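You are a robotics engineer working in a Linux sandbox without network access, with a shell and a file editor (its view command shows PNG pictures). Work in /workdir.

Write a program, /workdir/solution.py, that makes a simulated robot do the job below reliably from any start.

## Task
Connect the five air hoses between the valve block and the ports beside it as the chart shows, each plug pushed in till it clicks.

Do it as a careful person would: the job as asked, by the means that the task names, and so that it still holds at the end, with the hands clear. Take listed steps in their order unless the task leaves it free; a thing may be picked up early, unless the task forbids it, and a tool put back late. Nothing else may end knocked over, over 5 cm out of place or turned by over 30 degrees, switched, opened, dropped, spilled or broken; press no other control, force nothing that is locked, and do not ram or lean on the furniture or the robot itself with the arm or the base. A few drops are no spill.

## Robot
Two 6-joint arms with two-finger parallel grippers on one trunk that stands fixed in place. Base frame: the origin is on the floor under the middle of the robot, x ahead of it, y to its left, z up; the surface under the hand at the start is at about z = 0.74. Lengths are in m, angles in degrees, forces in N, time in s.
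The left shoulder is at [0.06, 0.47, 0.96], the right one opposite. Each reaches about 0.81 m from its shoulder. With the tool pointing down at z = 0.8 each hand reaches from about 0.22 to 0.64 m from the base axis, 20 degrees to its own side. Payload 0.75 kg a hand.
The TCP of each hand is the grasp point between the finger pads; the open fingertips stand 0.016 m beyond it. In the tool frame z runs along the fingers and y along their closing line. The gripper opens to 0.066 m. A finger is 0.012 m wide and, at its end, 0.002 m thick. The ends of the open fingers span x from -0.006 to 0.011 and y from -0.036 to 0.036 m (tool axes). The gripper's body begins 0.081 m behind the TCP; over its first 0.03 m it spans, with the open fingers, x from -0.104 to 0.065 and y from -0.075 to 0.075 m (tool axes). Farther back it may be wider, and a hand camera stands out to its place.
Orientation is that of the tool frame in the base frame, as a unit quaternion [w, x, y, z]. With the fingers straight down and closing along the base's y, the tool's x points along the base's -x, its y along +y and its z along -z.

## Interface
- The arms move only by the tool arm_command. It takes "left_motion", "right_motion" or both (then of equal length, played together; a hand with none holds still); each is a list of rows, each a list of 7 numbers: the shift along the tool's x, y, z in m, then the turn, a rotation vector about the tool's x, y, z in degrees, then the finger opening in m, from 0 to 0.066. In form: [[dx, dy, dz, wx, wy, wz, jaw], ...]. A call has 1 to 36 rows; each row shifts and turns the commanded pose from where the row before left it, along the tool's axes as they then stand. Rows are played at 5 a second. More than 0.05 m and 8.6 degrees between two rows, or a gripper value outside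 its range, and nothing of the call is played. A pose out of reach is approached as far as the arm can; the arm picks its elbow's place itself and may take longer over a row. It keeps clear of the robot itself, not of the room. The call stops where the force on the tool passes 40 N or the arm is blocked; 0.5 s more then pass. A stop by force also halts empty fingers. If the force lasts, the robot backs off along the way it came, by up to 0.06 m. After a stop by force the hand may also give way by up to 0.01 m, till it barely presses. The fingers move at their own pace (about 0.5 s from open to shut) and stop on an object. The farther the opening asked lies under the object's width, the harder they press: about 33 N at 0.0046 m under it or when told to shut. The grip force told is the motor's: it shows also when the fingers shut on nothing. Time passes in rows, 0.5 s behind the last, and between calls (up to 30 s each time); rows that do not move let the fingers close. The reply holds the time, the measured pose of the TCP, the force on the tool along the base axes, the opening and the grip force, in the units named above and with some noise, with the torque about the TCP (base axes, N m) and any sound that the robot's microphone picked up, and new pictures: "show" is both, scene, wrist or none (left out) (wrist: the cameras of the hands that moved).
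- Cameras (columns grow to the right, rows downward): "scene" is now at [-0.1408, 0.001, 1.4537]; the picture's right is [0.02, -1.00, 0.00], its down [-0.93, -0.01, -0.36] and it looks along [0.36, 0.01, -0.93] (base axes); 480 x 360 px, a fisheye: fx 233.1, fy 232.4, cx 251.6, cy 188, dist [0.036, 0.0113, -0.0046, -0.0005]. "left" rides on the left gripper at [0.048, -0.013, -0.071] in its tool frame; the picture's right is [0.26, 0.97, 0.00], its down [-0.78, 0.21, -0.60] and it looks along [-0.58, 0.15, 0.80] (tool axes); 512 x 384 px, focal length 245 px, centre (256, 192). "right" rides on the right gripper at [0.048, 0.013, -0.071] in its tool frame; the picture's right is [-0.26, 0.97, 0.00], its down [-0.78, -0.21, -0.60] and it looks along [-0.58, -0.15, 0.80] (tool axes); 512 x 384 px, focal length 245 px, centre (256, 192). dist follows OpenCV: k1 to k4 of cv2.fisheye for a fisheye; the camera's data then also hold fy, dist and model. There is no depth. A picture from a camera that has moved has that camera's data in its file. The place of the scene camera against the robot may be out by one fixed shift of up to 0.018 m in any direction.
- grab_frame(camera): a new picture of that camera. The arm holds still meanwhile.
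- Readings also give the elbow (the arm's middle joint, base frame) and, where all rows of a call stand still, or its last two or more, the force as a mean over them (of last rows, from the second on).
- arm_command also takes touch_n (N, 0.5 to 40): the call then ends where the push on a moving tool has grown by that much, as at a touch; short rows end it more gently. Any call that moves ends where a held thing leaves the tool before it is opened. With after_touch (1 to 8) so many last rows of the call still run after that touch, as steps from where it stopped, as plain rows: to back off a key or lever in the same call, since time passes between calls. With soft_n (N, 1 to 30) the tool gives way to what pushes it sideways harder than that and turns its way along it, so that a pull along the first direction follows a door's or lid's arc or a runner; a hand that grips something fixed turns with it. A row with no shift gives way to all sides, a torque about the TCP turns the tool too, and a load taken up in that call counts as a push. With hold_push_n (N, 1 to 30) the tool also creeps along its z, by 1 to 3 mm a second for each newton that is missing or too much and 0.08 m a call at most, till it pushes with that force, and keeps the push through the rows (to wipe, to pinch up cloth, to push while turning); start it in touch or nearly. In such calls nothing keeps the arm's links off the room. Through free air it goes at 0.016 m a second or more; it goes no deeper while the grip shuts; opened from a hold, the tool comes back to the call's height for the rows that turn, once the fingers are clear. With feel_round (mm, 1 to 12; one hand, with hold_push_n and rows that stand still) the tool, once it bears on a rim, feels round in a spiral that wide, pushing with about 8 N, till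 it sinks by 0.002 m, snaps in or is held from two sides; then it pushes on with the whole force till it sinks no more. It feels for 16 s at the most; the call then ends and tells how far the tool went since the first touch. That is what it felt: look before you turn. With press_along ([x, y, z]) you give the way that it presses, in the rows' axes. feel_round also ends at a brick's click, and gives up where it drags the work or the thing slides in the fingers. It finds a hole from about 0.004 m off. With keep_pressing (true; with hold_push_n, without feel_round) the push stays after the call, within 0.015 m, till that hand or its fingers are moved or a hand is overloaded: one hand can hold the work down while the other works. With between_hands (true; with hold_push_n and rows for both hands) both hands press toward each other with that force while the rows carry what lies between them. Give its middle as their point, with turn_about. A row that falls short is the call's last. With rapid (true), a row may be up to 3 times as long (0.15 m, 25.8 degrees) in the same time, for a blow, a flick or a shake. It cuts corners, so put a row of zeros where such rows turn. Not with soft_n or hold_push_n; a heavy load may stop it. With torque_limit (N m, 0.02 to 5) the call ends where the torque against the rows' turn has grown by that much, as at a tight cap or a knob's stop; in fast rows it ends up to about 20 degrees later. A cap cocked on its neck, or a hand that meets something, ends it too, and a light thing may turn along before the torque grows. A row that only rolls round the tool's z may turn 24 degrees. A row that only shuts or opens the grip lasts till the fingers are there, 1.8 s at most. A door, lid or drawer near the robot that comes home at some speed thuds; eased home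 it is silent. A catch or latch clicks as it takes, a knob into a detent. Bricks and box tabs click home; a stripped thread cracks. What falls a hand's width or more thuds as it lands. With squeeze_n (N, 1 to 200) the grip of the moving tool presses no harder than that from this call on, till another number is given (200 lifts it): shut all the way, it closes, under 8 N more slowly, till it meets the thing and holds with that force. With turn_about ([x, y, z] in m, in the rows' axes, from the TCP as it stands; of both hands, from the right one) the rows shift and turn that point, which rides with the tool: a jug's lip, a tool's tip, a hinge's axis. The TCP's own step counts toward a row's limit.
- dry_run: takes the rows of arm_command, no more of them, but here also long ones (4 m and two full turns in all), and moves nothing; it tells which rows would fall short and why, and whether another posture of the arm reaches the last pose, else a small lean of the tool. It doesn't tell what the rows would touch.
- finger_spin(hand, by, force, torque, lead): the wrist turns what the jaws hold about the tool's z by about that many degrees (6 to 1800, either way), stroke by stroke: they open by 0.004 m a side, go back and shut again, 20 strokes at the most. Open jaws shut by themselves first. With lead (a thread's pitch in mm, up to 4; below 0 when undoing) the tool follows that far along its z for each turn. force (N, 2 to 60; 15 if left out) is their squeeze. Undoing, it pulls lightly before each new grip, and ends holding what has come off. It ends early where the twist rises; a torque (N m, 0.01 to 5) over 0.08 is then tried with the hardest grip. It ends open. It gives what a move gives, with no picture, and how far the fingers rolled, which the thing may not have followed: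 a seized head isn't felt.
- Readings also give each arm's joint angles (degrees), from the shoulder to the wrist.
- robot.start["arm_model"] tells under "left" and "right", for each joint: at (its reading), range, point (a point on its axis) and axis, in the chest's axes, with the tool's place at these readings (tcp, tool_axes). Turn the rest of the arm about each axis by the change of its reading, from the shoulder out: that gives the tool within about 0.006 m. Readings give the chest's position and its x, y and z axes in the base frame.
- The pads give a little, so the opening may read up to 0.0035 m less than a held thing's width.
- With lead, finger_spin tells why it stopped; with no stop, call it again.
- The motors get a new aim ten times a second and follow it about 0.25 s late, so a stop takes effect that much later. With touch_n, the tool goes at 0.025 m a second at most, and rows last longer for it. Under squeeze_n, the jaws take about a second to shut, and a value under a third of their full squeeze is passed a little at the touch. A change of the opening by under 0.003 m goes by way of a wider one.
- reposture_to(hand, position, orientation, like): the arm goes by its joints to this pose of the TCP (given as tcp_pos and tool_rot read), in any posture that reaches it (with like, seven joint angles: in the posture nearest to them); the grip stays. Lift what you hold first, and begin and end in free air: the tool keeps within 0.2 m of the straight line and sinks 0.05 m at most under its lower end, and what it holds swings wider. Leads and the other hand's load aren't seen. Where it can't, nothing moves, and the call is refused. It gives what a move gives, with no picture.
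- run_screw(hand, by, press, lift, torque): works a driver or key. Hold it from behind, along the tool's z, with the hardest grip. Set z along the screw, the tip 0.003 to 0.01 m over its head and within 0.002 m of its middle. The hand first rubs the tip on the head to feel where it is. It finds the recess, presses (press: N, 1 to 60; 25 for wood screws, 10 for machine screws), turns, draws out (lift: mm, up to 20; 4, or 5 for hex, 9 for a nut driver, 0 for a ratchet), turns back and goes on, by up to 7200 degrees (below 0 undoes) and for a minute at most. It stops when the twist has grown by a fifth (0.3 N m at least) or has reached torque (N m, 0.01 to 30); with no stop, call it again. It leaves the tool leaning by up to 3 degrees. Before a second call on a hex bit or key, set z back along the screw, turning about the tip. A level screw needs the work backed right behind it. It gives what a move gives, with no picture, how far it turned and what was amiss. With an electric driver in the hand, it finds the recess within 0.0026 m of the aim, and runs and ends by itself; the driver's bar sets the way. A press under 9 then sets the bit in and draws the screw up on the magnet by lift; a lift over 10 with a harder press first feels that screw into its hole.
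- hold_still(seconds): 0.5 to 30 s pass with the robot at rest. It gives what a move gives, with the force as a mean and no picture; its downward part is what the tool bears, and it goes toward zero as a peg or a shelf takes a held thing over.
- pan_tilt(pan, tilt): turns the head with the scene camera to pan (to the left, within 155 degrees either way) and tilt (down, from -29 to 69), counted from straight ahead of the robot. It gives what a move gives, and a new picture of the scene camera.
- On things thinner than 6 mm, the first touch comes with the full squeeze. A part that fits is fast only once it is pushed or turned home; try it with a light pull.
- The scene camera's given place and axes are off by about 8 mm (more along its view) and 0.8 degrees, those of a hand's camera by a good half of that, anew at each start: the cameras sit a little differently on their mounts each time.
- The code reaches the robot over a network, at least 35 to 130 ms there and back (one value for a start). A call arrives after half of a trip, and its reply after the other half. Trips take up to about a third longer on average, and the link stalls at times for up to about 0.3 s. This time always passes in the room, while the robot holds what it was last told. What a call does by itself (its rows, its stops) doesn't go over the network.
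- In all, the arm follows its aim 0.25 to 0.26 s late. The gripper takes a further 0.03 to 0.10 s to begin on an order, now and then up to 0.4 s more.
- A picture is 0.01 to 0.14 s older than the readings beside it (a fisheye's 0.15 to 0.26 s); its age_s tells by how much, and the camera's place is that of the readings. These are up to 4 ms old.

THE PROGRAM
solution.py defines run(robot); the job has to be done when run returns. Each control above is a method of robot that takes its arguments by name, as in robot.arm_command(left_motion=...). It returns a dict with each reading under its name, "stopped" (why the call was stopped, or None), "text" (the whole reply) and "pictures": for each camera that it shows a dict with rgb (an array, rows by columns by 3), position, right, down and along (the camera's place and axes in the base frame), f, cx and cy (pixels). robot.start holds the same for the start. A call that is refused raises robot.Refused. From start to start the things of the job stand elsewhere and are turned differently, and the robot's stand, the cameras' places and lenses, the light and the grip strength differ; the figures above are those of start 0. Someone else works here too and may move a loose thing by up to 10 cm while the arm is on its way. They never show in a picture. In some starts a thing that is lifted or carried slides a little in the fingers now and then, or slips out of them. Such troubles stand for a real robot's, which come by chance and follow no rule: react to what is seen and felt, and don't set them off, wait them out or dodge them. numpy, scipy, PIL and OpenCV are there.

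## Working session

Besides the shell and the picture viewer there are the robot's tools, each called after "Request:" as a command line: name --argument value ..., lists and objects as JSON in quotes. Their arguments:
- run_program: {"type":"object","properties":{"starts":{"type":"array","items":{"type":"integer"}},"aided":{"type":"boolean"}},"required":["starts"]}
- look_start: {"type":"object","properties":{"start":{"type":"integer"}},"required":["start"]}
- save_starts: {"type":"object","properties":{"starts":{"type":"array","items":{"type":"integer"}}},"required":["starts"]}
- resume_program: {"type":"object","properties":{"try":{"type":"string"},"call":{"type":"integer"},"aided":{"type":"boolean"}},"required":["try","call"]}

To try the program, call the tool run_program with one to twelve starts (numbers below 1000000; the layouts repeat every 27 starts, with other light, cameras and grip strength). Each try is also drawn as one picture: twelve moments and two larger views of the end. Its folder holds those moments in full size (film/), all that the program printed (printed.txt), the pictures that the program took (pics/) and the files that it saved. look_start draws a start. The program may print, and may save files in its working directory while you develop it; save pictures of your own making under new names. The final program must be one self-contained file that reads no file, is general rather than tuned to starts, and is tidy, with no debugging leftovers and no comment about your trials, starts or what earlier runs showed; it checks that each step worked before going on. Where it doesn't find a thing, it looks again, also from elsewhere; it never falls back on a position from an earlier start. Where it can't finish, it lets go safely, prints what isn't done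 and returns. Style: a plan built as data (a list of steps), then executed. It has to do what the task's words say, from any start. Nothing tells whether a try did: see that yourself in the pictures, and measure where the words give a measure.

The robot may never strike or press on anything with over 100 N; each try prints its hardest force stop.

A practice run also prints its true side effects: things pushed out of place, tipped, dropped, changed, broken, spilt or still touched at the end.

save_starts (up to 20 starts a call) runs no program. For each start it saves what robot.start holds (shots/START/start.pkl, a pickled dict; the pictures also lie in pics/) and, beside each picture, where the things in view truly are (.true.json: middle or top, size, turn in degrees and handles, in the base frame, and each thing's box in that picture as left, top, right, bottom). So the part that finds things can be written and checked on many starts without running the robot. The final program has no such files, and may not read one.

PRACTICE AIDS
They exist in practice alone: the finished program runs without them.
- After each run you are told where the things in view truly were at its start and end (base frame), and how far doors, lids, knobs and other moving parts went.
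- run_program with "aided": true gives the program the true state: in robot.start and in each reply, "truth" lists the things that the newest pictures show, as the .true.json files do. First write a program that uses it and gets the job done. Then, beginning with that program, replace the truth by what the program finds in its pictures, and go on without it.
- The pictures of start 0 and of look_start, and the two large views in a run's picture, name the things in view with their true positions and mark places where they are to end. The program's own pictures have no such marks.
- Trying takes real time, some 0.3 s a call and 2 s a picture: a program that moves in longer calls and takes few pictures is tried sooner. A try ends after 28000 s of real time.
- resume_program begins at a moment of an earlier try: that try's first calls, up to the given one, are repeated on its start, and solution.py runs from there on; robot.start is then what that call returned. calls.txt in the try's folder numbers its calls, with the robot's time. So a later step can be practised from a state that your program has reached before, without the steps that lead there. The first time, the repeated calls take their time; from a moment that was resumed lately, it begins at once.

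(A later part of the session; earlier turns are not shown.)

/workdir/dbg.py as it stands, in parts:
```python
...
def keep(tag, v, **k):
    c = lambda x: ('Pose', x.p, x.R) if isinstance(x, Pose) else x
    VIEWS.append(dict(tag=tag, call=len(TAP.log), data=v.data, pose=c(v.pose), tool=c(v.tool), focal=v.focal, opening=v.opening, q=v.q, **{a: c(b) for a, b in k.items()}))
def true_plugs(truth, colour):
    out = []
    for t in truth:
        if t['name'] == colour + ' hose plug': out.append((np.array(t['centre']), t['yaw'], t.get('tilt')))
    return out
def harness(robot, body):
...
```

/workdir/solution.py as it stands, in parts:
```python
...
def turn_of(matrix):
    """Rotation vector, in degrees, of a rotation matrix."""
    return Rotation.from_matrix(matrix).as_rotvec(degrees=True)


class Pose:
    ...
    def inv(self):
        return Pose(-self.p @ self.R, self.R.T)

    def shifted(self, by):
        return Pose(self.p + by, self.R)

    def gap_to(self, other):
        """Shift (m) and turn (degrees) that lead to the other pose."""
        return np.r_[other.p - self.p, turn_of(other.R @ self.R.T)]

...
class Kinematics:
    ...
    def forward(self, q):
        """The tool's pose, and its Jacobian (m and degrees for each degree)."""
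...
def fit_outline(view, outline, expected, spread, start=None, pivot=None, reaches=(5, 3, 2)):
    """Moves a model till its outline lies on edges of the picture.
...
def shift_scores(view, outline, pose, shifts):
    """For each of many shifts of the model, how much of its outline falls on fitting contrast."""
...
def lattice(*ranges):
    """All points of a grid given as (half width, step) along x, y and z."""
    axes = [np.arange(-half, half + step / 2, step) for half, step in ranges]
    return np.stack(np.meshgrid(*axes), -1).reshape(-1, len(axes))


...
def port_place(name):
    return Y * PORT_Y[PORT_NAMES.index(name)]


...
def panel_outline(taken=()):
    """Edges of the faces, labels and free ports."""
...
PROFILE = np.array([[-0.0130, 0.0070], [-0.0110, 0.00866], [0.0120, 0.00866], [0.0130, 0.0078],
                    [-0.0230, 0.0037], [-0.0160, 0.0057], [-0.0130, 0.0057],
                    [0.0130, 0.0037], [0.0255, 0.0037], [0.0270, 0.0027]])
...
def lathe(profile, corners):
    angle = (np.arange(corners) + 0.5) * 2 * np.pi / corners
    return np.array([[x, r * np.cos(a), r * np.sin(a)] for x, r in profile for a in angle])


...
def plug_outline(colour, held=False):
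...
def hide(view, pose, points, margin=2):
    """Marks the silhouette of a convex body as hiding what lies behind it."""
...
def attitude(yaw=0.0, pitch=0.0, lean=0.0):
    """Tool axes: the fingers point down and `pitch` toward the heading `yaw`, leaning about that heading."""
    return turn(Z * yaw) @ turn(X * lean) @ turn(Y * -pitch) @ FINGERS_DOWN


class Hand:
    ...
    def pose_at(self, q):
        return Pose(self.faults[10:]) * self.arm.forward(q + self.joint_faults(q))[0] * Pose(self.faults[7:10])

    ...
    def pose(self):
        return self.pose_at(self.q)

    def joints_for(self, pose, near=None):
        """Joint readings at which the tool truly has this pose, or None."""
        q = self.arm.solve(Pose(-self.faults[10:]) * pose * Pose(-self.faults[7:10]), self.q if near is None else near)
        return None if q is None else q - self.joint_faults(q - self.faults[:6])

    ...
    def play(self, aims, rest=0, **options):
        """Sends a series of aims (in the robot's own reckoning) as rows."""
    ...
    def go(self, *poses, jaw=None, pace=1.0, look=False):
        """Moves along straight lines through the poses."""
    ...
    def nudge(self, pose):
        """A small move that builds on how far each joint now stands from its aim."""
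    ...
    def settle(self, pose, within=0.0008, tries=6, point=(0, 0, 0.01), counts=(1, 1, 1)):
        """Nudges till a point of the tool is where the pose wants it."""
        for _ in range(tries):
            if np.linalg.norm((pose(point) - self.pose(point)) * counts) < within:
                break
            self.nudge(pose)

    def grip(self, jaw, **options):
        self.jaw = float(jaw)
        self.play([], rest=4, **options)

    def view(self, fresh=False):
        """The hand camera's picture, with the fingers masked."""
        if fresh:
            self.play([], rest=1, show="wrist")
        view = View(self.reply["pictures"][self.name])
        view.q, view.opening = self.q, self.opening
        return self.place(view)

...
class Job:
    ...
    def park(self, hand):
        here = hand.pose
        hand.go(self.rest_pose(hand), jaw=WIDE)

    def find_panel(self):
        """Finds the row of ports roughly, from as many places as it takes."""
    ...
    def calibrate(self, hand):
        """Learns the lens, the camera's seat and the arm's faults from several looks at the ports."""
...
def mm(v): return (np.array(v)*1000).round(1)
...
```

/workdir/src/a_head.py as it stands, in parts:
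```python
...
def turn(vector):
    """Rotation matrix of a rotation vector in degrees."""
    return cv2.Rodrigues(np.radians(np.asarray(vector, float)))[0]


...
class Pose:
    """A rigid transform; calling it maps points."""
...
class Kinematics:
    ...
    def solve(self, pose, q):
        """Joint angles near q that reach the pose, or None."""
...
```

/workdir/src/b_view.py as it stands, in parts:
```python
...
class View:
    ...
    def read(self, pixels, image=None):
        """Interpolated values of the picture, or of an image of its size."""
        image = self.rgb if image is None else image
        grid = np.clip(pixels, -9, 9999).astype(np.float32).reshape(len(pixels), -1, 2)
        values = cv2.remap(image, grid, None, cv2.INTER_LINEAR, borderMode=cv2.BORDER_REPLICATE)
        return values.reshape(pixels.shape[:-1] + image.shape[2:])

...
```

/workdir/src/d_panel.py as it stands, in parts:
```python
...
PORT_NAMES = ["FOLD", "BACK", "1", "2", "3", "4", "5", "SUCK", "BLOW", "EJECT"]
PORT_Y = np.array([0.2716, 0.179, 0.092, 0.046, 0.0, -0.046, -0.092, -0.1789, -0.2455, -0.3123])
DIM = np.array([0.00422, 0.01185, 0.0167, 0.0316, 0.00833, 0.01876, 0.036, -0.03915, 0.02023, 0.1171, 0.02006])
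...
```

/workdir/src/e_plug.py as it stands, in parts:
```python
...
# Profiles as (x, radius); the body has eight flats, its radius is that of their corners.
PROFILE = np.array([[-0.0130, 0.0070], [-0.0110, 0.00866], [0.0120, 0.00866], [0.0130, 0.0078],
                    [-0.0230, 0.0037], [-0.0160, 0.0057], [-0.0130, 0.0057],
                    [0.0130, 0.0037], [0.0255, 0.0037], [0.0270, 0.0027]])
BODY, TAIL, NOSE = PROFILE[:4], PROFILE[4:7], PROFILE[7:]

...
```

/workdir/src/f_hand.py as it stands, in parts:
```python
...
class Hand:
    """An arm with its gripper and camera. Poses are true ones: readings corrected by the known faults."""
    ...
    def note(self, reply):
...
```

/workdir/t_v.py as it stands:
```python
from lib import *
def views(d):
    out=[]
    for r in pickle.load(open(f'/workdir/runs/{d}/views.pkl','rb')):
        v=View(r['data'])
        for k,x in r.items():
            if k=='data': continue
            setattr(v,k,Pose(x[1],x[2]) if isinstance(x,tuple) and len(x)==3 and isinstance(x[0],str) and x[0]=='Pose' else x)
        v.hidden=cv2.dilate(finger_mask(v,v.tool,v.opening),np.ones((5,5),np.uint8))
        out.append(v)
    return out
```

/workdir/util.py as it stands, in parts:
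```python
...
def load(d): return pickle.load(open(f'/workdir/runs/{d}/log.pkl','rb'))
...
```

View /workdir/v/a.png

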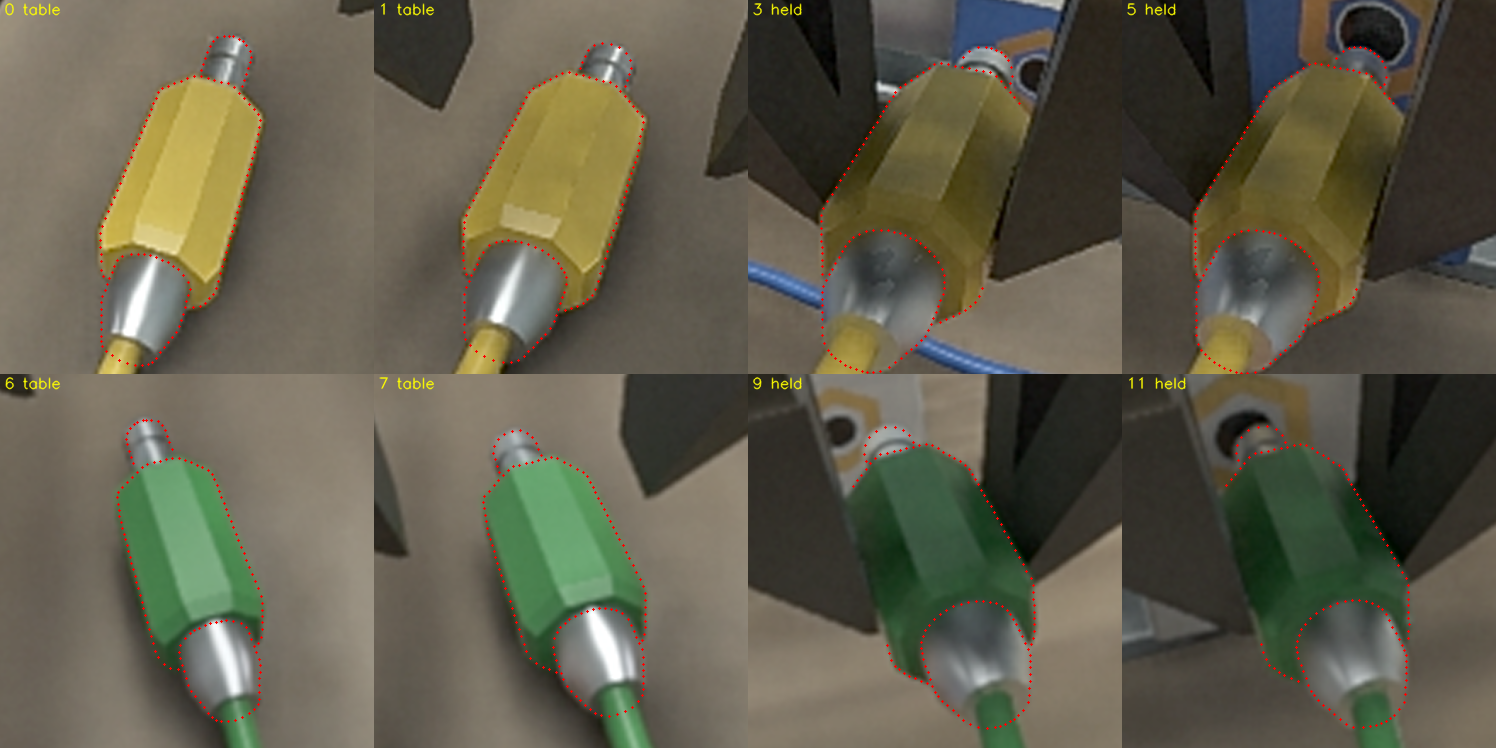

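```bash
cd /workdir && python - <<'E'
import re
s=open('src/e_plug.py').read()
a=s.index('PROFILE = '); b=s.index('BODY, TAIL')
s=s[:a]+'''PROFILE = np.array([[-0.0138, 0.0076], [-0.0115, 0.00866], [0.0120, 0.00866], [0.0140, 0.0068],
                    [-0.0228, 0.0034], [-0.0185, 0.0051], [-0.0138, 0.0051],
                    [0.0140, 0.0036], [0.0258, 0.0036], [0.0270, 0.0025]])
'''+s[b:]
open('src/e_plug.py','w').write(s)
s=open('src/d_panel.py').read()
a=s.index('PORT_Y = '); b=s.index('BRASS =')
s=s[:a]+'''PORT_Y = np.array([0.265, 0.175, 0.09, 0.045, 0.0, -0.045, -0.09, -0.175, -0.24, -0.305])
DIM = np.array([0.00413, 0.0116, 0.01634, 0.0309, 0.00815, 0.01835, 0.0352, -0.0383, 0.0198, 0.1146, 0.0196])
PORT_HEIGHT = 0.045
'''+s[b:]
open('src/d_panel.py','w').write(s)
E
cat > t_fr.py <<'E'
from t_v import *
class R0:
    def __init__(s,st): s.start=st
def trace(d,name):
    L=load(d); h=Hand(R0(L[0][2]),name); aim=h.read; aq=h.q; out=[]
    for i,(n,k,rep) in enumerate(L[1:],1):
        if f'{name}_motion' not in k: continue
        for r in k[f'{name}_motion']: aim=aim*Pose(r[:3],turn(r[3:6]))
        h.note(rep); aq=h.arm.solve(aim,h.q); out.append((i,len(k[f'{name}_motion']),aq,h.q,h.force,rep['time']))
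    return out
if __name__=='__main__':
  for name,rg in (('left',range(24,58)),('right',range(83,93))):
    T=trace('009_start4',name)
    for p,t in zip(T,T[1:]):
        if t[0] in rg: print(t[0],t[1],'daim',' '.join('%6.2f'%x for x in t[2]-p[2]),'| dq',' '.join('%6.2f'%x for x in t[3]-p[3]),'| lag',' '.join('%5.2f'%x for x in t[2]-t[3]))
E
python t_fr.py
```

```text
24 16 daim  16.19  30.40   4.79 -16.86 -18.92 118.66 | dq  16.04  29.52   4.77 -17.12 -17.67 118.93 | lag  0.06  0.52 -0.21 -0.08 -0.09 -0.09
25 3 daim   0.02   5.05   0.74  -1.27  -5.17   2.03 | dq  -0.04   4.95   0.02  -0.94  -5.27   1.65 | lag  0.12  0.62  0.51 -0.41  0.01  0.29
26 1 daim   0.02   1.32  -0.05  -0.18  -1.08   0.79 | dq   0.11   1.33  -0.05  -0.33  -1.09   0.56 | lag  0.03  0.60  0.51 -0.26  0.02  0.53
27 1 daim  -0.01   0.16   0.28  -0.22   0.12   0.41 | dq  -0.01   0.37   0.03  -0.03   0.22   0.28 | lag  0.03  0.39  0.76 -0.46 -0.07  0.65
28 1 daim  -0.00  -0.58   0.26  -0.20  -0.13   0.16 | dq  -0.04  -0.08   0.44  -0.20  -0.32   0.34 | lag  0.06 -0.11  0.58 -0.46  0.12  0.48
29 1 daim   0.03  -0.33  -0.24  -0.03   0.24  -0.18 | dq   0.03  -0.02   0.05  -0.03   0.35   0.12 | lag  0.06 -0.43  0.29 -0.46  0.00  0.19
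30 1 daim   0.00  -0.09  -0.31  -0.00  -0.17  -0.29 | dq  -0.00   0.03  -0.22  -0.24  -0.03  -0.16 | lag  0.07 -0.54  0.20 -0.23 -0.13  0.06
31 1 daim   0.00   1.17   0.04   0.03  -0.67   0.26 | dq   0.04   0.36  -0.00  -0.20  -0.89   0.37 | lag  0.03  0.27  0.24  0.01  0.09 -0.05
32 1 daim  -0.03   0.80   0.00   0.03  -0.45   0.15 | dq   0.03   0.47   0.01   0.20  -0.51  -0.04 | lag -0.03  0.60  0.23 -0.15  0.15  0.14
33 1 daim  -0.06   0.70  -0.04  -0.23  -0.29   0.27 | dq   0.04   0.59  -0.04   0.03  -0.09   0.08 | lag -0.13  0.70  0.24 -0.41 -0.04  0.33
34 1 daim  -0.10   0.50  -0.00  -0.34  -0.48   0.33 | dq  -0.17   0.65  -0.01  -0.03  -0.56  -0.04 | lag -0.06  0.54  0.25 -0.71  0.04  0.70
35 1 daim   0.07   0.25  -0.01  -0.40  -0.28   0.49 | dq  -0.06   0.14  -0.09  -0.80  -0.12   0.83 | lag  0.07  0.65  0.33 -0.31 -0.12  0.36
36 4 daim   0.00   0.00  -0.00  -0.00   0.00   0.00 | dq   0.04   0.07   0.04  -0.01  -0.10   0.06 | lag  0.03  0.58  0.28 -0.30 -0.02  0.30
37 4 daim  -0.02  -7.93  -0.57   2.21   6.74  -3.29 | dq  -0.07  -6.84  -0.07   1.81   6.32  -3.00 | lag  0.08 -0.51 -0.22  0.10  0.40  0.01
38 13 daim  -2.27  10.53 -26.41  -1.62 -11.31 -91.11 | dq  -2.04   9.57 -26.67  -1.44 -10.39 -90.99 | lag -0.15  0.44  0.04 -0.09 -0.52 -0.12
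39 1 daim  -0.00   0.00  -0.00  -0.00   0.00   0.00 | dq  -0.21   0.12  -0.19   0.58   0.12  -0.73 | lag  0.06  0.32  0.23 -0.66 -0.64  0.62
40 2 daim  -3.00   8.47  -6.73   0.09  -2.30  -3.22 | dq  -3.10   8.48  -6.74   0.05  -2.29  -2.75 | lag  0.17  0.32  0.24 -0.62 -0.65  0.15
41 1 daim   0.22  -0.27   0.61  -0.52  -0.48   0.23 | dq  -0.00   0.10  -0.06  -0.30  -0.70  -0.18 | lag  0.40 -0.05  0.91 -0.84 -0.43  0.56
42 1 daim   0.20  -0.55   0.40  -0.26   0.21   0.36 | dq   0.22  -0.02   0.48  -0.20  -0.04   0.06 | lag  0.38 -0.58  0.83 -0.90 -0.19  0.86
43 1 daim  -0.00  -0.18  -0.01  -0.09   0.24   0.29 | dq   0.09   0.00   0.05  -0.40   0.09   0.48 | lag  0.29 -0.76  0.77 -0.58 -0.03  0.67
44 1 daim  -0.09  -0.15  -0.09   0.27   0.07  -0.15 | dq   0.03  -0.01   0.02   0.25   0.15  -0.04 | lag  0.16 -0.90  0.65 -0.55 -0.11  0.56
45 1 daim  -0.13  -0.14  -0.14   0.04  -0.10  -0.10 | dq   0.00  -0.02   0.04   0.01   0.16   0.10 | lag  0.03 -1.02  0.48 -0.52 -0.37  0.36
46 1 daim  -0.13  -0.12  -0.20   0.04  -0.33  -0.18 | dq  -0.03  -0.09   0.04  -0.15  -0.76   0.15 | lag -0.07 -1.06  0.24 -0.34  0.07  0.02
47 1 daim   0.00   0.00  -0.00   0.00   0.00  -0.00 | dq   0.01  -0.02   0.02  -0.00   0.00   0.01 | lag -0.08 -1.03  0.22 -0.34  0.06  0.02
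48 1 daim  -1.33   3.17  -4.00   1.00   1.52  -1.90 | dq  -1.19   1.31  -2.96   0.76   1.39  -1.66 | lag -0.23  0.82 -0.81 -0.11  0.19 -0.23
49 1 daim  -0.16   0.35  -0.54  -0.10   0.05  -0.16 | dq  -0.06   0.58  -0.98   0.27   0.45  -0.33 | lag -0.33  0.59 -0.37 -0.48 -0.22 -0.07
50 1 daim  -0.11  -0.49   0.54  -0.33  -0.55   0.15 | dq  -0.26  -0.01   0.00   0.02  -0.38  -0.23 | lag -0.17  0.11  0.17 -0.83 -0.39  0.32
51 1 daim   0.14  -0.41   0.28  -0.35  -0.01   0.38 | dq  -0.02  -0.06   0.21  -0.55  -0.27   0.52 | lag -0.01 -0.24  0.24 -0.63 -0.13  0.18
52 1 daim   0.16  -0.09   0.11   0.12   0.41  -0.17 | dq   0.08   0.07   0.23  -0.01   0.18  -0.14 | lag  0.07 -0.40  0.11 -0.50  0.10  0.15
53 1 daim   0.07  -0.15  -0.19   0.14   0.10  -0.01 | dq  -0.05  -0.06  -0.02   0.32   0.23  -0.30 | lag  0.19 -0.48 -0.05 -0.68 -0.03  0.44
54 1 daim   0.11  -0.09  -0.16  -0.14  -0.24   0.30 | dq   0.28   0.09  -0.27  -0.46   0.02   0.81 | lag  0.02 -0.66  0.06 -0.36 -0.29 -0.06
55 1 daim   0.00  -0.01   0.01  -0.00  -0.00   0.00 | dq  -0.01  -0.06   0.10  -0.03  -0.20   0.03 | lag  0.03 -0.61 -0.03 -0.33 -0.10 -0.09
56 1 daim  -0.58   1.03  -1.20   1.13   0.84  -1.89 | dq  -0.28   0.27  -1.13   1.15   0.63  -2.13 | lag -0.26  0.15 -0.10 -0.35  0.11  0.15
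57 1 daim  -0.27   0.17  -0.14   0.15   0.19   0.04 | dq  -0.14   0.02  -0.04   0.27  -0.01  -0.21 | lag -0.39  0.30 -0.20 -0.47  0.31  0.39
83 15 daim  18.09  50.14 -31.45 -16.19  -4.04 108.80 | dq  18.01  49.32 -30.59 -16.21  -4.15 108.27 | lag  0.17  0.68 -0.89 -0.21  0.66  0.38
84 3 daim   0.00   3.47   0.36  -0.45  -4.64   1.17 | dq   0.25   3.42  -0.04  -0.49  -4.03   1.87 | lag -0.07  0.72 -0.50 -0.17  0.05 -0.32
85 1 daim   0.05   0.61   1.95   0.10  -1.28   1.61 | dq   0.00   0.65   1.27   0.07  -1.08   1.18 | lag -0.03  0.68  0.18 -0.14 -0.14  0.11
86 1 daim  -0.09   0.09  -0.77  -0.05   0.96   0.00 | dq   0.01   0.19  -0.11   0.17   0.75   0.08 | lag -0.13  0.59 -0.47 -0.37  0.08  0.04
87 1 daim  -0.10  -0.26  -0.22  -0.20  -1.04  -0.10 | dq   0.00  -0.01  -0.35  -0.13  -0.57   0.02 | lag -0.24  0.33 -0.34 -0.44 -0.39 -0.08
88 1 daim  -0.10  -0.23   0.60  -0.09   0.48  -0.12 | dq  -0.04   0.02  -0.11  -0.12   0.10   0.00 | lag -0.30  0.09  0.37 -0.40 -0.02 -0.21
89 1 daim  -0.04  -0.29   0.48   0.02   0.16  -0.12 | dq  -0.12   0.03   0.68  -0.13   0.09  -0.05 | lag -0.22 -0.24  0.17 -0.26  0.05 -0.28
90 1 daim   0.09   0.92  -0.97   0.10  -0.90   0.14 | dq  -0.02   0.16  -0.58   0.05  -0.22  -0.32 | lag -0.11  0.52 -0.22 -0.21 -0.63  0.18
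91 1 daim   0.12   0.62   0.52  -0.05  -0.63   0.57 | dq   0.01   0.50   0.04  -0.12  -1.00   0.85 | lag -0.00  0.65  0.26 -0.15 -0.26 -0.10
92 1 daim   0.10   0.41   0.35   0.05   0.10  -0.26 | dq  -0.03   0.58   0.31   0.07  -0.23  -0.18 | lag  0.13  0.48  0.31 -0.17  0.07 -0.18
```

```bash
cd /workdir && cat > expc.py <<'E'
def fmt(v,f='%6.2f'): return ' '.join(f%x for x in v)
def brief(rep):
    skip=('time','left','right','chest','head')
    return [l for l in rep['text'].split('\n') if not l.startswith(skip)]
class Exp:
    def __init__(s,robot,hands=(0,1)):
        s.robot=robot; s.job=job=Job(robot)
        job.find_panel()
        for i in hands:
            h=job.hands[i]; job.calibrate(h); print(h.name,'panel',job.panel.p,turn_of(job.panel.R),h.focal,mm(h.mount.p),h.faults)
        print('resid',np.std([(h.pose_at(q).gap_to(job.panel*t)*[1000,1000,1000,1,1,1]) for h,q,t in job.sightings],0),len(job.sightings))
        for h in job.hands: job.park(h)
    def pick(s,colour,hi,pitch=20):
        s.h=h=s.job.hands[hi]; s.colour=colour
        c,yaw,_=max(true_plugs(s.robot.start['truth'],colour),key=lambda t:t[0][1]*h.side)
        yaw=(yaw+90)%180-90+90*h.side
        plug=Pose(c,turn(Z*yaw))*Pose([-.002,0,0])
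        R=attitude(0,pitch); s.G=G=Pose(-R@[.003,0,.009],R)
        for back in (0.05,0.02):
            v=h.go((plug*G).shifted(Z*back),jaw=0.03,look=True)
            S=lattice((.012,.001),(.012,.001),(0,1)); sc=shift_scores(v,plug_outline(colour),plug,S)
            seen,met=fit_outline(v,plug_outline(colour),plug,[.01,.01,.003,3,2,5],plug.shifted(S[sc.argmax()]))
            keep('table',v,plug=seen,colour=colour); print('plug',mm(seen.p-plug.p),turn_of(plug.R.T@seen.R),met)
        plug=Pose(seen.p,turn(Z*np.degrees(np.arctan2(seen.R[1,0],seen.R[0,0]))))
        h.go((plug*G).shifted(Z*.012))
        for z in (.008,.004,.002,0,-.001):
            h.nudge((plug*G).shifted(Z*z))
            if h.force[2]>6: break
        h.grip(0); print('grip',h.opening,h.force)
        v=h.go(h.pose.shifted(Z*.04),look=True)
        ex=v.tool*G.inv(); S=lattice((.008,.0007),(0,1),(.006,.0007))@ex.R.T; sc=shift_scores(v,plug_outline(colour,True),ex,S)
        s.sp=[.004,.0004,.003,3,8,1]
        seen,met=fit_outline(v,plug_outline(colour,True),ex,s.sp,ex.shifted(S[sc.argmax()])); keep('held',v,plug=seen,colour=colour,ex=ex)
        s.held=v.tool.inv()*seen; s.panel=s.job.panel
    def at(s,gap,y=0,z=0,roll=0): return s.panel*Pose(port_place(s.port)+[-.027-gap,y,z],turn(X*roll))*s.held.inv()
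    def tip(s):
        e=s.panel.inv()*s.h.pose*s.held
        return np.r_[(e([.027,0,0])-port_place(s.port))*1000,turn_of(e.R)]
    def look(s,tag='port'):
        h=s.h; v=h.view(True)
        seen,met=fit_outline(v,plug_outline(s.colour,True),v.tool*s.G.inv(),s.sp,v.tool*s.held); keep('held',v,plug=seen,colour=s.colour,ex=v.tool*s.G.inv())
        s.held=v.tool.inv()*seen
        hide(v,seen,lathe(PROFILE,8)); panel=s.panel
        S=lattice((0,1),(.006,.0005),(.006,.0005)); sc=shift_scores(v,panel_outline(),panel,S)
        s.panel,met2=fit_outline(v,panel_outline(),panel,[.002]*3+[.5]*3,panel.shifted(S[sc.argmax()]),Pose(v.tool.p)); keep(tag,v,panel=s.panel,plug=seen)
        c,yaw,tilt=min(true_plugs(s.robot.truth,s.colour),key=lambda t:np.linalg.norm(t[0]-h.pose.p))
        print('  look held',mm((s.G*s.held).p),turn_of((s.G*s.held).R).round(1),round(met,2),'port',mm(s.panel(port_place(s.port))-panel(port_place(s.port))),round(met2,2),'tip',fmt(s.tip(),'%.1f'),'true',c,yaw,tilt)
    def approach(s,port):
        s.port=port
        for gap,up in ((.06,.04),(.025,0),(.008,0)):
            s.h.go(s.at(gap,0,up)); s.look()
    def dither(s,A,n,hold=1,q=None):
        h=s.h; h.aim_q=h.aim_q if q is None else q
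        W=np.array([.4,1,.8,.4,.6,-.4])
        aims=[h.arm.forward(h.aim_q+A*W*(1-k/n)*(-1)**k)[0] for k in range(n+1) for _ in range(hold)]
        h.play(aims)
E
cat > exp2.py <<'E'
def body(robot):
    e=Exp(robot); e.pick('yellow',0); e.approach('BACK'); h=e.h
    h.go(e.at(.03)); q0=h.aim_q.copy()
    for k,d in enumerate([1]*20+[-1]*30+[1]*20):
        h.aim_q=h.aim_q+d*.1*np.array([1,1,1,1,1,1]); h.play([h.arm.forward(h.aim_q)[0]]); print('ramp',fmt((h.aim_q-q0)[:1]),'|',fmt(h.q-q0),'|',fmt(h.aim_q-h.q),'|',fmt(h.force,'%5.1f'))
    rng=np.random.default_rng(0)
    for A,n,hold in ((1.5,10,1),(2.5,16,1),(1.5,10,2),(3.5,24,1)):
        for k in range(5):
            T=e.at(.03+rng.normal()*.003,*rng.normal(size=2)*.003)
            e.dither(A,n,hold,h.joints_for(T)); print('dither',A,n,hold,fmt(h.aim_q-h.q),'|',mm(h.pose.p-T.p),fmt(h.force,'%5.1f'))
    print(robot.dry_run(left_motion=[[0,0,0,0,0,0,0]])['text'])
    h.go(e.at(.008)); e.look(); h.settle(e.at(.003,.002,0),.0006); print('tip',fmt(e.tip()))
    ax=(h.aim.R.T@h.read.R@e.held.R@X).tolist()
    rep=robot.arm_command(left_motion=[[0]*7]*4,hold_push_n=15,feel_round=5,press_along=ax); h.note(rep)
    print('feel',rep['time']-robot.log[-2][2]['time'],fmt(e.tip()),h.force,rep['stopped'],brief(rep),[k for k in rep if not k.startswith(('left','right'))]); print('aim-read',mm(h.aim.p-h.read.p))
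    e.look('in'); print(h.force)
    rep=robot.arm_command(left_motion=[[0]*7]*10,hold_push_n=25,press_along=ax); h.note(rep)
    print('push',rep['time']-robot.log[-2][2]['time'],fmt(e.tip()),h.force,rep['stopped'],brief(rep)); print('aim-read',mm(h.aim.p-h.read.p))
    e.look('in'); print(h.force)
    h.grip(.03); print('open',fmt(e.tip()),h.force,brief(h.reply)); v=h.view(True); keep('out',v,panel=e.panel)
    h.play([h.aim.shifted([-.02,0,.04])]); e.dither(2,12); print('aim-read',mm(h.aim.p-h.read.p),h.aim.gap_to(h.read)[3:]); v=h.view(True); keep('out',v,panel=e.panel)
    print(true_plugs(robot.truth,'yellow'))
def run(robot): harness(robot,body)
E
cat src/*.py dbg.py expc.py exp2.py > solution.py
```

```text
(no output)
```

Request:
run_program --starts '[4]' --aided true

```text
start 4: the program crashed; ended at 37 s after 15 calls; force stops 0; side effects: none; picture: runs/010_start4/film.png
truly, at the start (base frame, m): blue air hose middle [0.469, 0.085, 0.743]; blue hose plug middle [0.473, 0.318, 0.748], turned 179.0 degrees; blue hose plug middle [0.465, -0.148, 0.748], turned 179.0 degrees; white air hose middle [0.433, -0.165, 0.743]; white hose plug middle [0.455, 0.067, 0.748], turned 178.0 degrees; white hose plug middle [0.401, -0.396, 0.748], turned 172.0 degrees; red air hose middle [0.431, 0.0, 0.744]; red hose plug middle [0.423, 0.233, 0.748], turned -179.0 degrees; red hose plug middle [0.466, -0.228, 0.748], turned -159.0 degrees; green air hose middle [0.354, 0.042, 0.743]; green hose plug middle [0.326, 0.274, 0.748], turned -173.0 degrees; green hose plug middle [0.383, -0.189, 0.748], turned -173.0 degrees; yellow air hose middle [0.278, 0.062, 0.743]; yellow hose plug middle [0.281, 0.295, 0.748], turned 179.0 degrees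; yellow hose plug middle [0.276, -0.171, 0.748], turned 179.0 degrees
truly, at the end (base frame, m): blue air hose middle [0.469, 0.085, 0.743]; blue hose plug middle [0.465, -0.148, 0.748], turned 179.0 degrees; white air hose middle [0.433, -0.165, 0.743]; white hose plug middle [0.455, 0.067, 0.748], turned 178.0 degrees; white hose plug middle [0.401, -0.396, 0.748], turned 172.0 degrees; red air hose middle [0.431, 0.0, 0.744]; red hose plug middle [0.423, 0.233, 0.748], turned -179.0 degrees; red hose plug middle [0.466, -0.228, 0.748], turned -159.0 degrees; green air hose middle [0.354, 0.042, 0.743]; green hose plug middle [0.326, 0.274, 0.748], turned -173.0 degrees; green hose plug middle [0.383, -0.189, 0.748], turned -173.0 degrees; yellow air hose middle [0.278, 0.062, 0.743]; yellow hose plug middle [0.281, 0.295, 0.748], turned 179.0 degrees; yellow hose plug middle [0.276, -0.171, 0.748], turned 179.0 degrees; red-banded pack middle [0.307, -0.574, 0.765], turned 0.0 degrees; blue-banded pack middle [0.392, -0.574, 0.765], turned 0.0 degrees
Traceback (most recent call last):
  File "solution.py", line 800, in run
    def run(robot): harness(robot,body)
                    ~~~~~~~^^^^^^^^^^^^
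  File "solution.py", line 718, in harness
    body(TAP)
    ~~~~^^^^^
  File "solution.py", line 779, in body
    e=Exp(robot); e.pick('yellow',0); e.approach('BACK'); h=e.h
  File "solution.py", line 731, in __init__
    h=job.hands[i]; job.calibrate(h); print(h.name,'panel',job.panel.p,turn_of(job.panel.R),h.focal,mm(h.mount.p),h.faults)
                                                                                                    ^^
NameError: name 'mm' is not defined
```

```bash
cd /workdir && echo "def mm(v): return (np.array(v)*1000).round(1)" >> dbg.py && cat src/*.py dbg.py expc.py exp2.py > solution.py
```

```text
(no output)
```

Request:
run_program --starts '[4]' --aided true

```text
start 4: the program ran to its end; ended at 286 s after 155 calls; force stops 1, the hardest at 40 N; side effects: none; picture: runs/011_start4/film.png
truly, at the start (base frame, m): blue air hose middle [0.469, 0.085, 0.743]; blue hose plug middle [0.473, 0.318, 0.748], turned 179.0 degrees; blue hose plug middle [0.465, -0.148, 0.748], turned 179.0 degrees; white air hose middle [0.433, -0.165, 0.743]; white hose plug middle [0.455, 0.067, 0.748], turned 178.0 degrees; white hose plug middle [0.401, -0.396, 0.748], turned 172.0 degrees; red air hose middle [0.431, 0.0, 0.744]; red hose plug middle [0.423, 0.233, 0.748], turned -179.0 degrees; red hose plug middle [0.466, -0.228, 0.748], turned -159.0 degrees; green air hose middle [0.354, 0.042, 0.743]; green hose plug middle [0.326, 0.274, 0.748], turned -173.0 degrees; green hose plug middle [0.383, -0.189, 0.748], turned -173.0 degrees; yellow air hose middle [0.278, 0.062, 0.743]; yellow hose plug middle [0.281, 0.295, 0.748], turned 179.0 degrees; yellow hose plug middle [0.276, -0.171, 0.748], turned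 179.0 degrees
truly, at the end (base frame, m): blue air hose middle [0.469, 0.085, 0.743]; blue hose plug middle [0.465, -0.148, 0.748], turned 179.0 degrees; white air hose middle [0.433, -0.165, 0.743]; white hose plug middle [0.455, 0.067, 0.748], turned 178.0 degrees; white hose plug middle [0.401, -0.396, 0.748], turned 172.0 degrees; red air hose middle [0.431, 0.0, 0.744]; red hose plug middle [0.423, 0.233, 0.748], turned -180.0 degrees; red hose plug middle [0.466, -0.228, 0.748], turned -159.0 degrees; green air hose middle [0.354, 0.042, 0.743]; green hose plug middle [0.326, 0.274, 0.748], turned -173.0 degrees; green hose plug middle [0.383, -0.189, 0.748], turned -173.0 degrees; yellow air hose middle [0.337, 0.025, 0.752]; yellow hose plug middle [0.499, 0.155, 0.785], turned 91.0 degrees; yellow hose plug middle [0.275, -0.187, 0.748], turned -177.0 degrees; red-banded pack middle [0.307, -0.574, 0.765], turned 0.0 degrees; blue-banded pack middle [0.392, -0.574, 0.765], turned 0.0 degrees
```

```bash
cd /workdir && grep -v ramp runs/011_start4/out.txt; grep ramp runs/011_start4/out.txt | awk 'NR%2==0' | cut -c5-
```

```text
left panel [ 0.5209 -0.008   0.7833] [0.     0.     1.0399] [244.2679 244.2679] [ 46.7 -15.5 -66.8] [ 0.26    0.2165  0.3069 -3.5639 -1.6543  3.2856  1.1079  0.0002  0.0001  0.     -0.      0.      0.0008]
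right panel [ 0.5064 -0.0217  0.7829] [ 0.      0.     -0.4679] [243.6273 243.6273] [ 51.6  16.3 -75.4] [-0.4686  0.2472 -0.137   1.0898  1.8678 -0.7589 -1.2829 -0.      0.      0.0002  0.0006  0.0007  0.0003]
resid [0.4624 0.6427 0.2763 0.174  0.1339 0.1001] 9
plug [-1.   1.4  0.9] [ 0.6525 -0.1366  0.3089] 0.7537164020909147
plug [-0.3  1.   1.7] [0.3835 0.0841 0.3988] 0.7349703878416253
grip 0.0153 [-1.2  1.5  0.6]
  look held [ 0.1 -0.1  0.4] [ 0.2 -1.6 -0.4] 0.71 port [ 0.7  0.4 -0.1] 0.88 tip -60.6 0.0 41.5 -0.6 -0.1 0.7 true [0.425 0.155 0.825] 91.0 91
  look held [-0.2 -0.2  0.6] [ 0.  -1.5 -0.4] 0.75 port [ 0.4 -0.5  0.5] 0.85 tip -28.1 -1.4 3.6 -0.4 0.4 0.3 true [0.458 0.154 0.787] 90.0 90
  look held [-0.2 -0.2  0.6] [-0.3 -1.6 -0.3] 0.76 port [-0.1  0.2 -0.1] 0.77 tip -9.1 -1.4 3.5 -0.9 0.1 0.4 true [0.477 0.154 0.787] 90.0 91
dither 1.5 10 1   0.09  -0.46  -0.28  -0.65  -0.13   0.67 | [-3.2  2.4 -5.8]   1.3  -1.0  -1.6
dither 1.5 10 1   0.09  -0.22   0.31  -0.82  -0.05   0.74 | [-0.  -1.2 -0.9]   3.0  -2.5  -0.5
dither 1.5 10 1   0.14  -0.23   0.65  -0.85  -0.72   0.52 | [ 0.6 -0.4  0.2]  -0.8   1.4   0.5
dither 1.5 10 1  -0.07  -0.29   0.45  -0.26  -0.41  -0.13 | [-0.1 -1.1 -0.7]  -0.7  -0.1   0.0
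dither 1.5 10 1   0.04  -0.47   0.21  -0.45   0.04   0.16 | [-0.5 -0.3 -3.4]   1.2  -1.2  -1.4
dither 2.5 16 1  -0.07  -0.22   0.42  -0.46  -0.32   0.26 | [-0.2 -1.5 -0.3]  -1.7   1.3  -0.6
dither 2.5 16 1   0.03  -0.39   0.35  -0.20  -0.09   0.04 | [ 0.5 -0.6 -1.9]   2.6  -2.8  -1.0
dither 2.5 16 1   0.11  -0.50   0.65  -0.47  -0.45   0.47 | [ 1.  -0.4 -1.7]   3.2  -2.8  -1.6
dither 2.5 16 1  -0.07  -0.16   0.24  -0.54  -0.34   0.23 | [-1.2 -0.8 -0.8]  -1.7   3.2   2.1
dither 2.5 16 1  -0.03  -0.44   0.12  -0.68  -0.61   0.30 | [-2.8  1.1 -4. ]  -0.7   0.2  -1.2
dither 1.5 10 2  -0.07  -0.74   0.52  -0.50  -0.14   0.34 | [-0.7 -1.5 -4.3]   2.7  -2.7  -1.8
dither 1.5 10 2  -0.02  -0.21  -0.03  -0.30  -0.12   0.15 | [-1.5  0.4 -2.2]   0.4  -0.3  -1.3
dither 1.5 10 2  -0.16  -0.42   0.59  -0.75  -0.20   0.44 | [-0.7 -3.3 -1.4]   2.9  -1.9   0.1
dither 1.5 10 2   0.09  -0.37   0.44  -0.58  -0.20   0.46 | [ 0.4 -0.8 -1.5]   0.2  -0.5  -2.0
dither 1.5 10 2   0.28  -0.19   0.00  -0.62   0.08   0.56 | [ 0.1  1.3 -2. ]   0.4   0.1  -0.9
dither 3.5 24 1  -0.26  -0.38   0.26  -0.85  -0.33   0.53 | [-3.1 -2.3 -2.7]  -1.4   1.3  -1.3
dither 3.5 24 1  -0.01  -0.49   0.77  -0.48  -0.46   0.29 | [ 1.  -1.8 -1. ]   1.8  -1.7  -0.5
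dither 3.5 24 1  -0.07   0.13   0.26  -0.68   0.06   0.25 | [ 0.  -2.9  2. ]   1.1  -0.5  -0.5
dither 3.5 24 1  -0.07   0.20   0.03  -0.70  -0.14   0.05 | [-1.3 -1.4  1.4]  -1.7   2.1   1.2
dither 3.5 24 1  -0.01  -0.33   0.59  -0.67  -0.42   0.38 | [ 0.1 -1.7 -0.6]  -0.9  -0.3  -0.7
every row is in reach
  look held [-0.3 -0.2  0.7] [-1.  -1.6  0.4] 0.75 port [ 0.2 -0.2  0.1] 0.77 tip -6.9 0.5 2.6 -1.2 0.0 1.1 true [0.479 0.155 0.786] 91.0 91
tip  -4.17   3.76  -2.36   0.22   0.55   0.01
feel 5.099999999999966  13.07  -0.86   0.42   1.00   1.46  -0.22 [-2.   2.3  2.5] stopped in row 4 (left hand): it sank and bears again, or is held from two sides; the commanded pose is now the measured one ['the left tool went since the first touch: [0.0065, -0.0004, -0.0003]', 'heard: snap', 'stopped in row 4 (left hand): it sank and bears again, or is held from two sides; the commanded pose is now the measured one'] ['stopped', 'text', 'time', 'the left tool went since the first touch', 'chest position', 'chest axes', 'head pan, tilt', 'heard', 'stopped in row 4 (left hand)', 'truth', 'pictures']
aim-read [-13.4   5.2   2.8]
  look held [-0.6 -0.1  0.2] [-2.  -0.6  1.7] 0.62 port [-0.4 -0.2  0.2] 0.68 tip 13.1 0.2 -0.8 0.2 3.0 1.2 true [0.499 0.155 0.785] 90.0 90
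[-2.9  1.8  1.4]
push 1.8000000000000114  15.94   0.36  -3.94   1.74   4.86   2.16 [-4.4  2.9  6.4] stopped in row 6 (left hand): the force on the tool passed its limit at 40 N (the readings are from after the stop); the commanded pose is now the measured one ['stops so far: 1, the hardest at 40 N', 'stopped in row 6 (left hand): the force on the tool passed its limit at 40 N (the readings are from after the stop); the commanded pose is now the measured one']
aim-read [-16.2   6.3   4.9]
  look held [-3.7 -0.   1.6] [-2.2 -2.9  2. ] 0.63 port [ 0.1 -0.1 -0.1] 0.63 tip 12.8 0.4 -1.0 1.5 2.4 2.2 true [0.499 0.155 0.785] 91.0 91
[-2.9  1.7  3.5]
open  12.25  -0.45  -1.39   1.11   2.57   2.24 [-0.4  0.6 -0.6] ['stops so far: 1, the hardest at 40 N']
aim-read [-15.5   7.8   8.6] [ 1.7165  4.2478 -0.1152]
[(array([0.499, 0.155, 0.785]), 91.0, 91), (array([ 0.275, -0.187,  0.748]), -177.0, 90)]
   0.20 |   0.08   0.72  -0.02   1.08   0.18  -0.56 |   0.12  -0.52   0.22  -0.88   0.02   0.76 |   1.6  -0.9  -2.1
   0.40 |   0.28   0.64   0.09   0.71   0.48  -0.01 |   0.12  -0.24   0.31  -0.31  -0.08   0.41 |   2.2  -2.3  -1.2
   0.60 |   0.60   0.62   0.38   0.72   0.53   0.43 |  -0.00  -0.02   0.22  -0.12   0.07   0.17 |   1.5  -2.1  -0.6
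   0.80 |   0.61   0.67   0.34   1.38   0.93   0.51 |   0.19   0.13   0.46  -0.58  -0.13   0.29 |   0.9  -0.6   0.1
   1.00 |   0.94   0.60   0.94   1.23   0.80   1.01 |   0.06   0.40   0.06  -0.23   0.20  -0.01 |   2.1  -2.0   0.7
   1.20 |   0.98   0.83   0.80   1.55   1.20   1.01 |   0.22   0.37   0.40  -0.35  -0.00   0.19 |   0.4   1.0   1.6
   1.40 |   1.30   1.10   0.90   1.69   1.63   1.35 |   0.10   0.30   0.50  -0.29  -0.23   0.05 |   0.0  -0.7   1.3
   1.60 |   1.46   1.30   1.12   1.96   1.87   1.33 |   0.14   0.30   0.48  -0.36  -0.27   0.27 |  -1.3   0.9   0.8
   1.80 |   1.62   1.36   1.23   2.20   2.02   1.44 |   0.18   0.44   0.57  -0.40  -0.22   0.36 |   1.3  -0.5   1.8
   2.00 |   1.97   1.60   1.41   2.31   2.23   1.61 |   0.03   0.40   0.59  -0.31  -0.23   0.39 |  -0.7   0.9   0.9
   1.80 |   1.93   1.65   1.40   2.63   2.48   1.44 |  -0.13   0.15   0.40  -0.83  -0.68   0.36 |  -3.3   4.2   0.3
   1.60 |   1.78   1.77   1.17   2.21   2.18   1.49 |  -0.18  -0.17   0.43  -0.61  -0.58   0.11 |  -1.4   1.5   0.4
   1.40 |   1.59   1.74   1.23   1.84   1.49   1.40 |  -0.19  -0.34   0.17  -0.44  -0.09   0.00 |   0.5  -0.4  -0.8
   1.20 |   1.25   1.64   1.24   1.86   1.15   0.61 |  -0.05  -0.44  -0.04  -0.66   0.05   0.59 |   2.9  -1.4  -2.1
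   1.00 |   0.95   1.68   0.82   1.88   1.39   0.24 |   0.05  -0.68   0.18  -0.88  -0.39   0.76 |  -0.3   0.8  -1.6
   0.80 |   0.97   1.70   0.53   1.39   1.39   0.58 |  -0.17  -0.90   0.27  -0.59  -0.59   0.22 |  -1.3   0.1  -2.1
   0.60 |   0.61   1.63   0.47   1.60   0.93   0.10 |  -0.01  -1.03   0.13  -1.00  -0.33   0.50 |   0.4   0.3  -2.7
   0.40 |   0.66   1.56   0.22   1.14   0.77   0.01 |  -0.26  -1.16   0.18  -0.74  -0.37   0.39 |  -0.1  -0.3  -2.8
   0.20 |   0.52   1.35   0.19   1.11   0.50  -0.10 |  -0.32  -1.15   0.01  -0.91  -0.30   0.30 |   1.3  -1.8  -2.2
   0.00 |   0.17   1.00  -0.00   0.98   0.31  -0.62 |  -0.17  -1.00   0.00  -0.98  -0.31   0.62 |   1.7  -1.3  -3.2
  -0.20 |   0.10   0.93  -0.18   0.71   0.06  -0.62 |  -0.30  -1.13  -0.02  -0.91  -0.26   0.42 |   1.1  -0.9  -4.3
  -0.40 |  -0.11   0.76  -0.35   0.05   0.08  -0.39 |  -0.29  -1.16  -0.05  -0.45  -0.48  -0.01 |   0.0   0.1  -3.6
  -0.60 |  -0.32   0.58  -0.57   0.13  -0.05  -0.68 |  -0.28  -1.18  -0.03  -0.73  -0.55   0.08 |   0.8  -1.4  -3.4
  -0.80 |  -0.56   0.39  -1.23   0.04  -0.09  -1.05 |  -0.24  -1.19   0.43  -0.84  -0.71   0.25 |  -1.1   0.1  -2.4
  -1.00 |  -0.73   0.15  -1.21  -0.33  -0.64  -1.26 |  -0.27  -1.15   0.21  -0.67  -0.36   0.26 |   1.2  -0.6  -2.5
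  -0.80 |  -0.70   0.11  -1.22  -0.66  -0.87  -0.87 |  -0.10  -0.91   0.42  -0.14   0.07   0.07 |   2.9  -2.0  -1.8
  -0.60 |  -0.58   0.08  -0.87  -0.29  -0.65  -0.42 |  -0.02  -0.68   0.27  -0.31   0.05  -0.18 |   2.2  -1.6  -2.5
  -0.40 |  -0.26   0.07  -0.81  -0.25  -0.13  -0.19 |  -0.14  -0.47   0.41  -0.15  -0.27  -0.21 |   2.9  -3.0  -1.0
  -0.20 |  -0.18   0.05  -0.52  -0.24  -0.30   0.05 |  -0.02  -0.25   0.32   0.04   0.10  -0.25 |   1.7  -1.3   1.1
   0.00 |  -0.08   0.01  -0.50   0.38  -0.03   0.03 |   0.08  -0.01   0.50  -0.38   0.03  -0.03 |   0.4  -0.4  -0.7
   0.20 |   0.02   0.06  -0.52   0.74   0.17  -0.03 |   0.18   0.14   0.72  -0.54   0.03   0.23 |   0.9  -0.9   1.7
   0.40 |   0.10   0.05  -0.02   1.13   0.40  -0.31 |   0.30   0.35   0.42  -0.73   0.00   0.71 |   1.0  -1.2   1.2
   0.60 |   0.45   0.22   0.04   1.11   0.91   0.25 |   0.15   0.38   0.56  -0.51  -0.31   0.35 |   0.8   0.1   0.8
   0.80 |   0.60   0.29   0.38   1.37   0.76   0.38 |   0.20   0.51   0.42  -0.57   0.04   0.42 |   1.2  -0.8   1.1
   1.00 |   0.68   0.38   0.36   1.48   1.36   0.44 |   0.32   0.62   0.64  -0.48  -0.36   0.56 |   0.5  -0.2   1.2
```

```bash
cd /workdir && ls shots shots/0 shots/0/pics; python - <<'E'
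import json,glob,numpy as np,cv2
from util import *
ims=[];LAY={}
for s in range(27):
    T={}
    for f in glob.glob(f'shots/{s}/**/*.true.json',recursive=True):
        d=json.load(open(f)); d=d if isinstance(d,list) else d.get('things',d)
        for t in d: T[(t['name'],tuple(t.get('centre',t.get('top',[]))))]=t
    names={k[0] for k in T}
    oth=[(k[0],k[1][:2]) for k in T if 'hose' not in k[0] and 'chart' not in k[0]]
    print(s,sum('plug' in k[0] for k in T),sorted(oth)[:2])
    LAY[s]=T
pickle.dump(LAY,open('lay.pkl','wb'))
E
```

```text
shots:
0
1
10
11
12
13
14
15
16
17
18
19
2
20
21
22
23
24
25
26
3
4
5
6
7
8
9

shots/0:
pics
start.pkl

shots/0/pics:
000_left.json
000_left.png
000_left.true.json
000_right.json
000_right.png
000_right.true.json
000_scene.json
000_scene.png
000_scene.true.json
0 10 []
1 10 []
2 10 [('blue-banded pack', (0.442, -0.674))]
3 10 []
4 10 []
5 10 []
6 10 []
7 10 []
8 10 []
9 10 []
10 10 []
11 10 []
12 10 []
13 10 []
14 10 []
15 10 []
16 10 []
17 10 []
18 9 []
19 10 []
20 10 []
21 10 []
22 10 []
23 10 []
24 10 []
25 10 []
26 10 []
```

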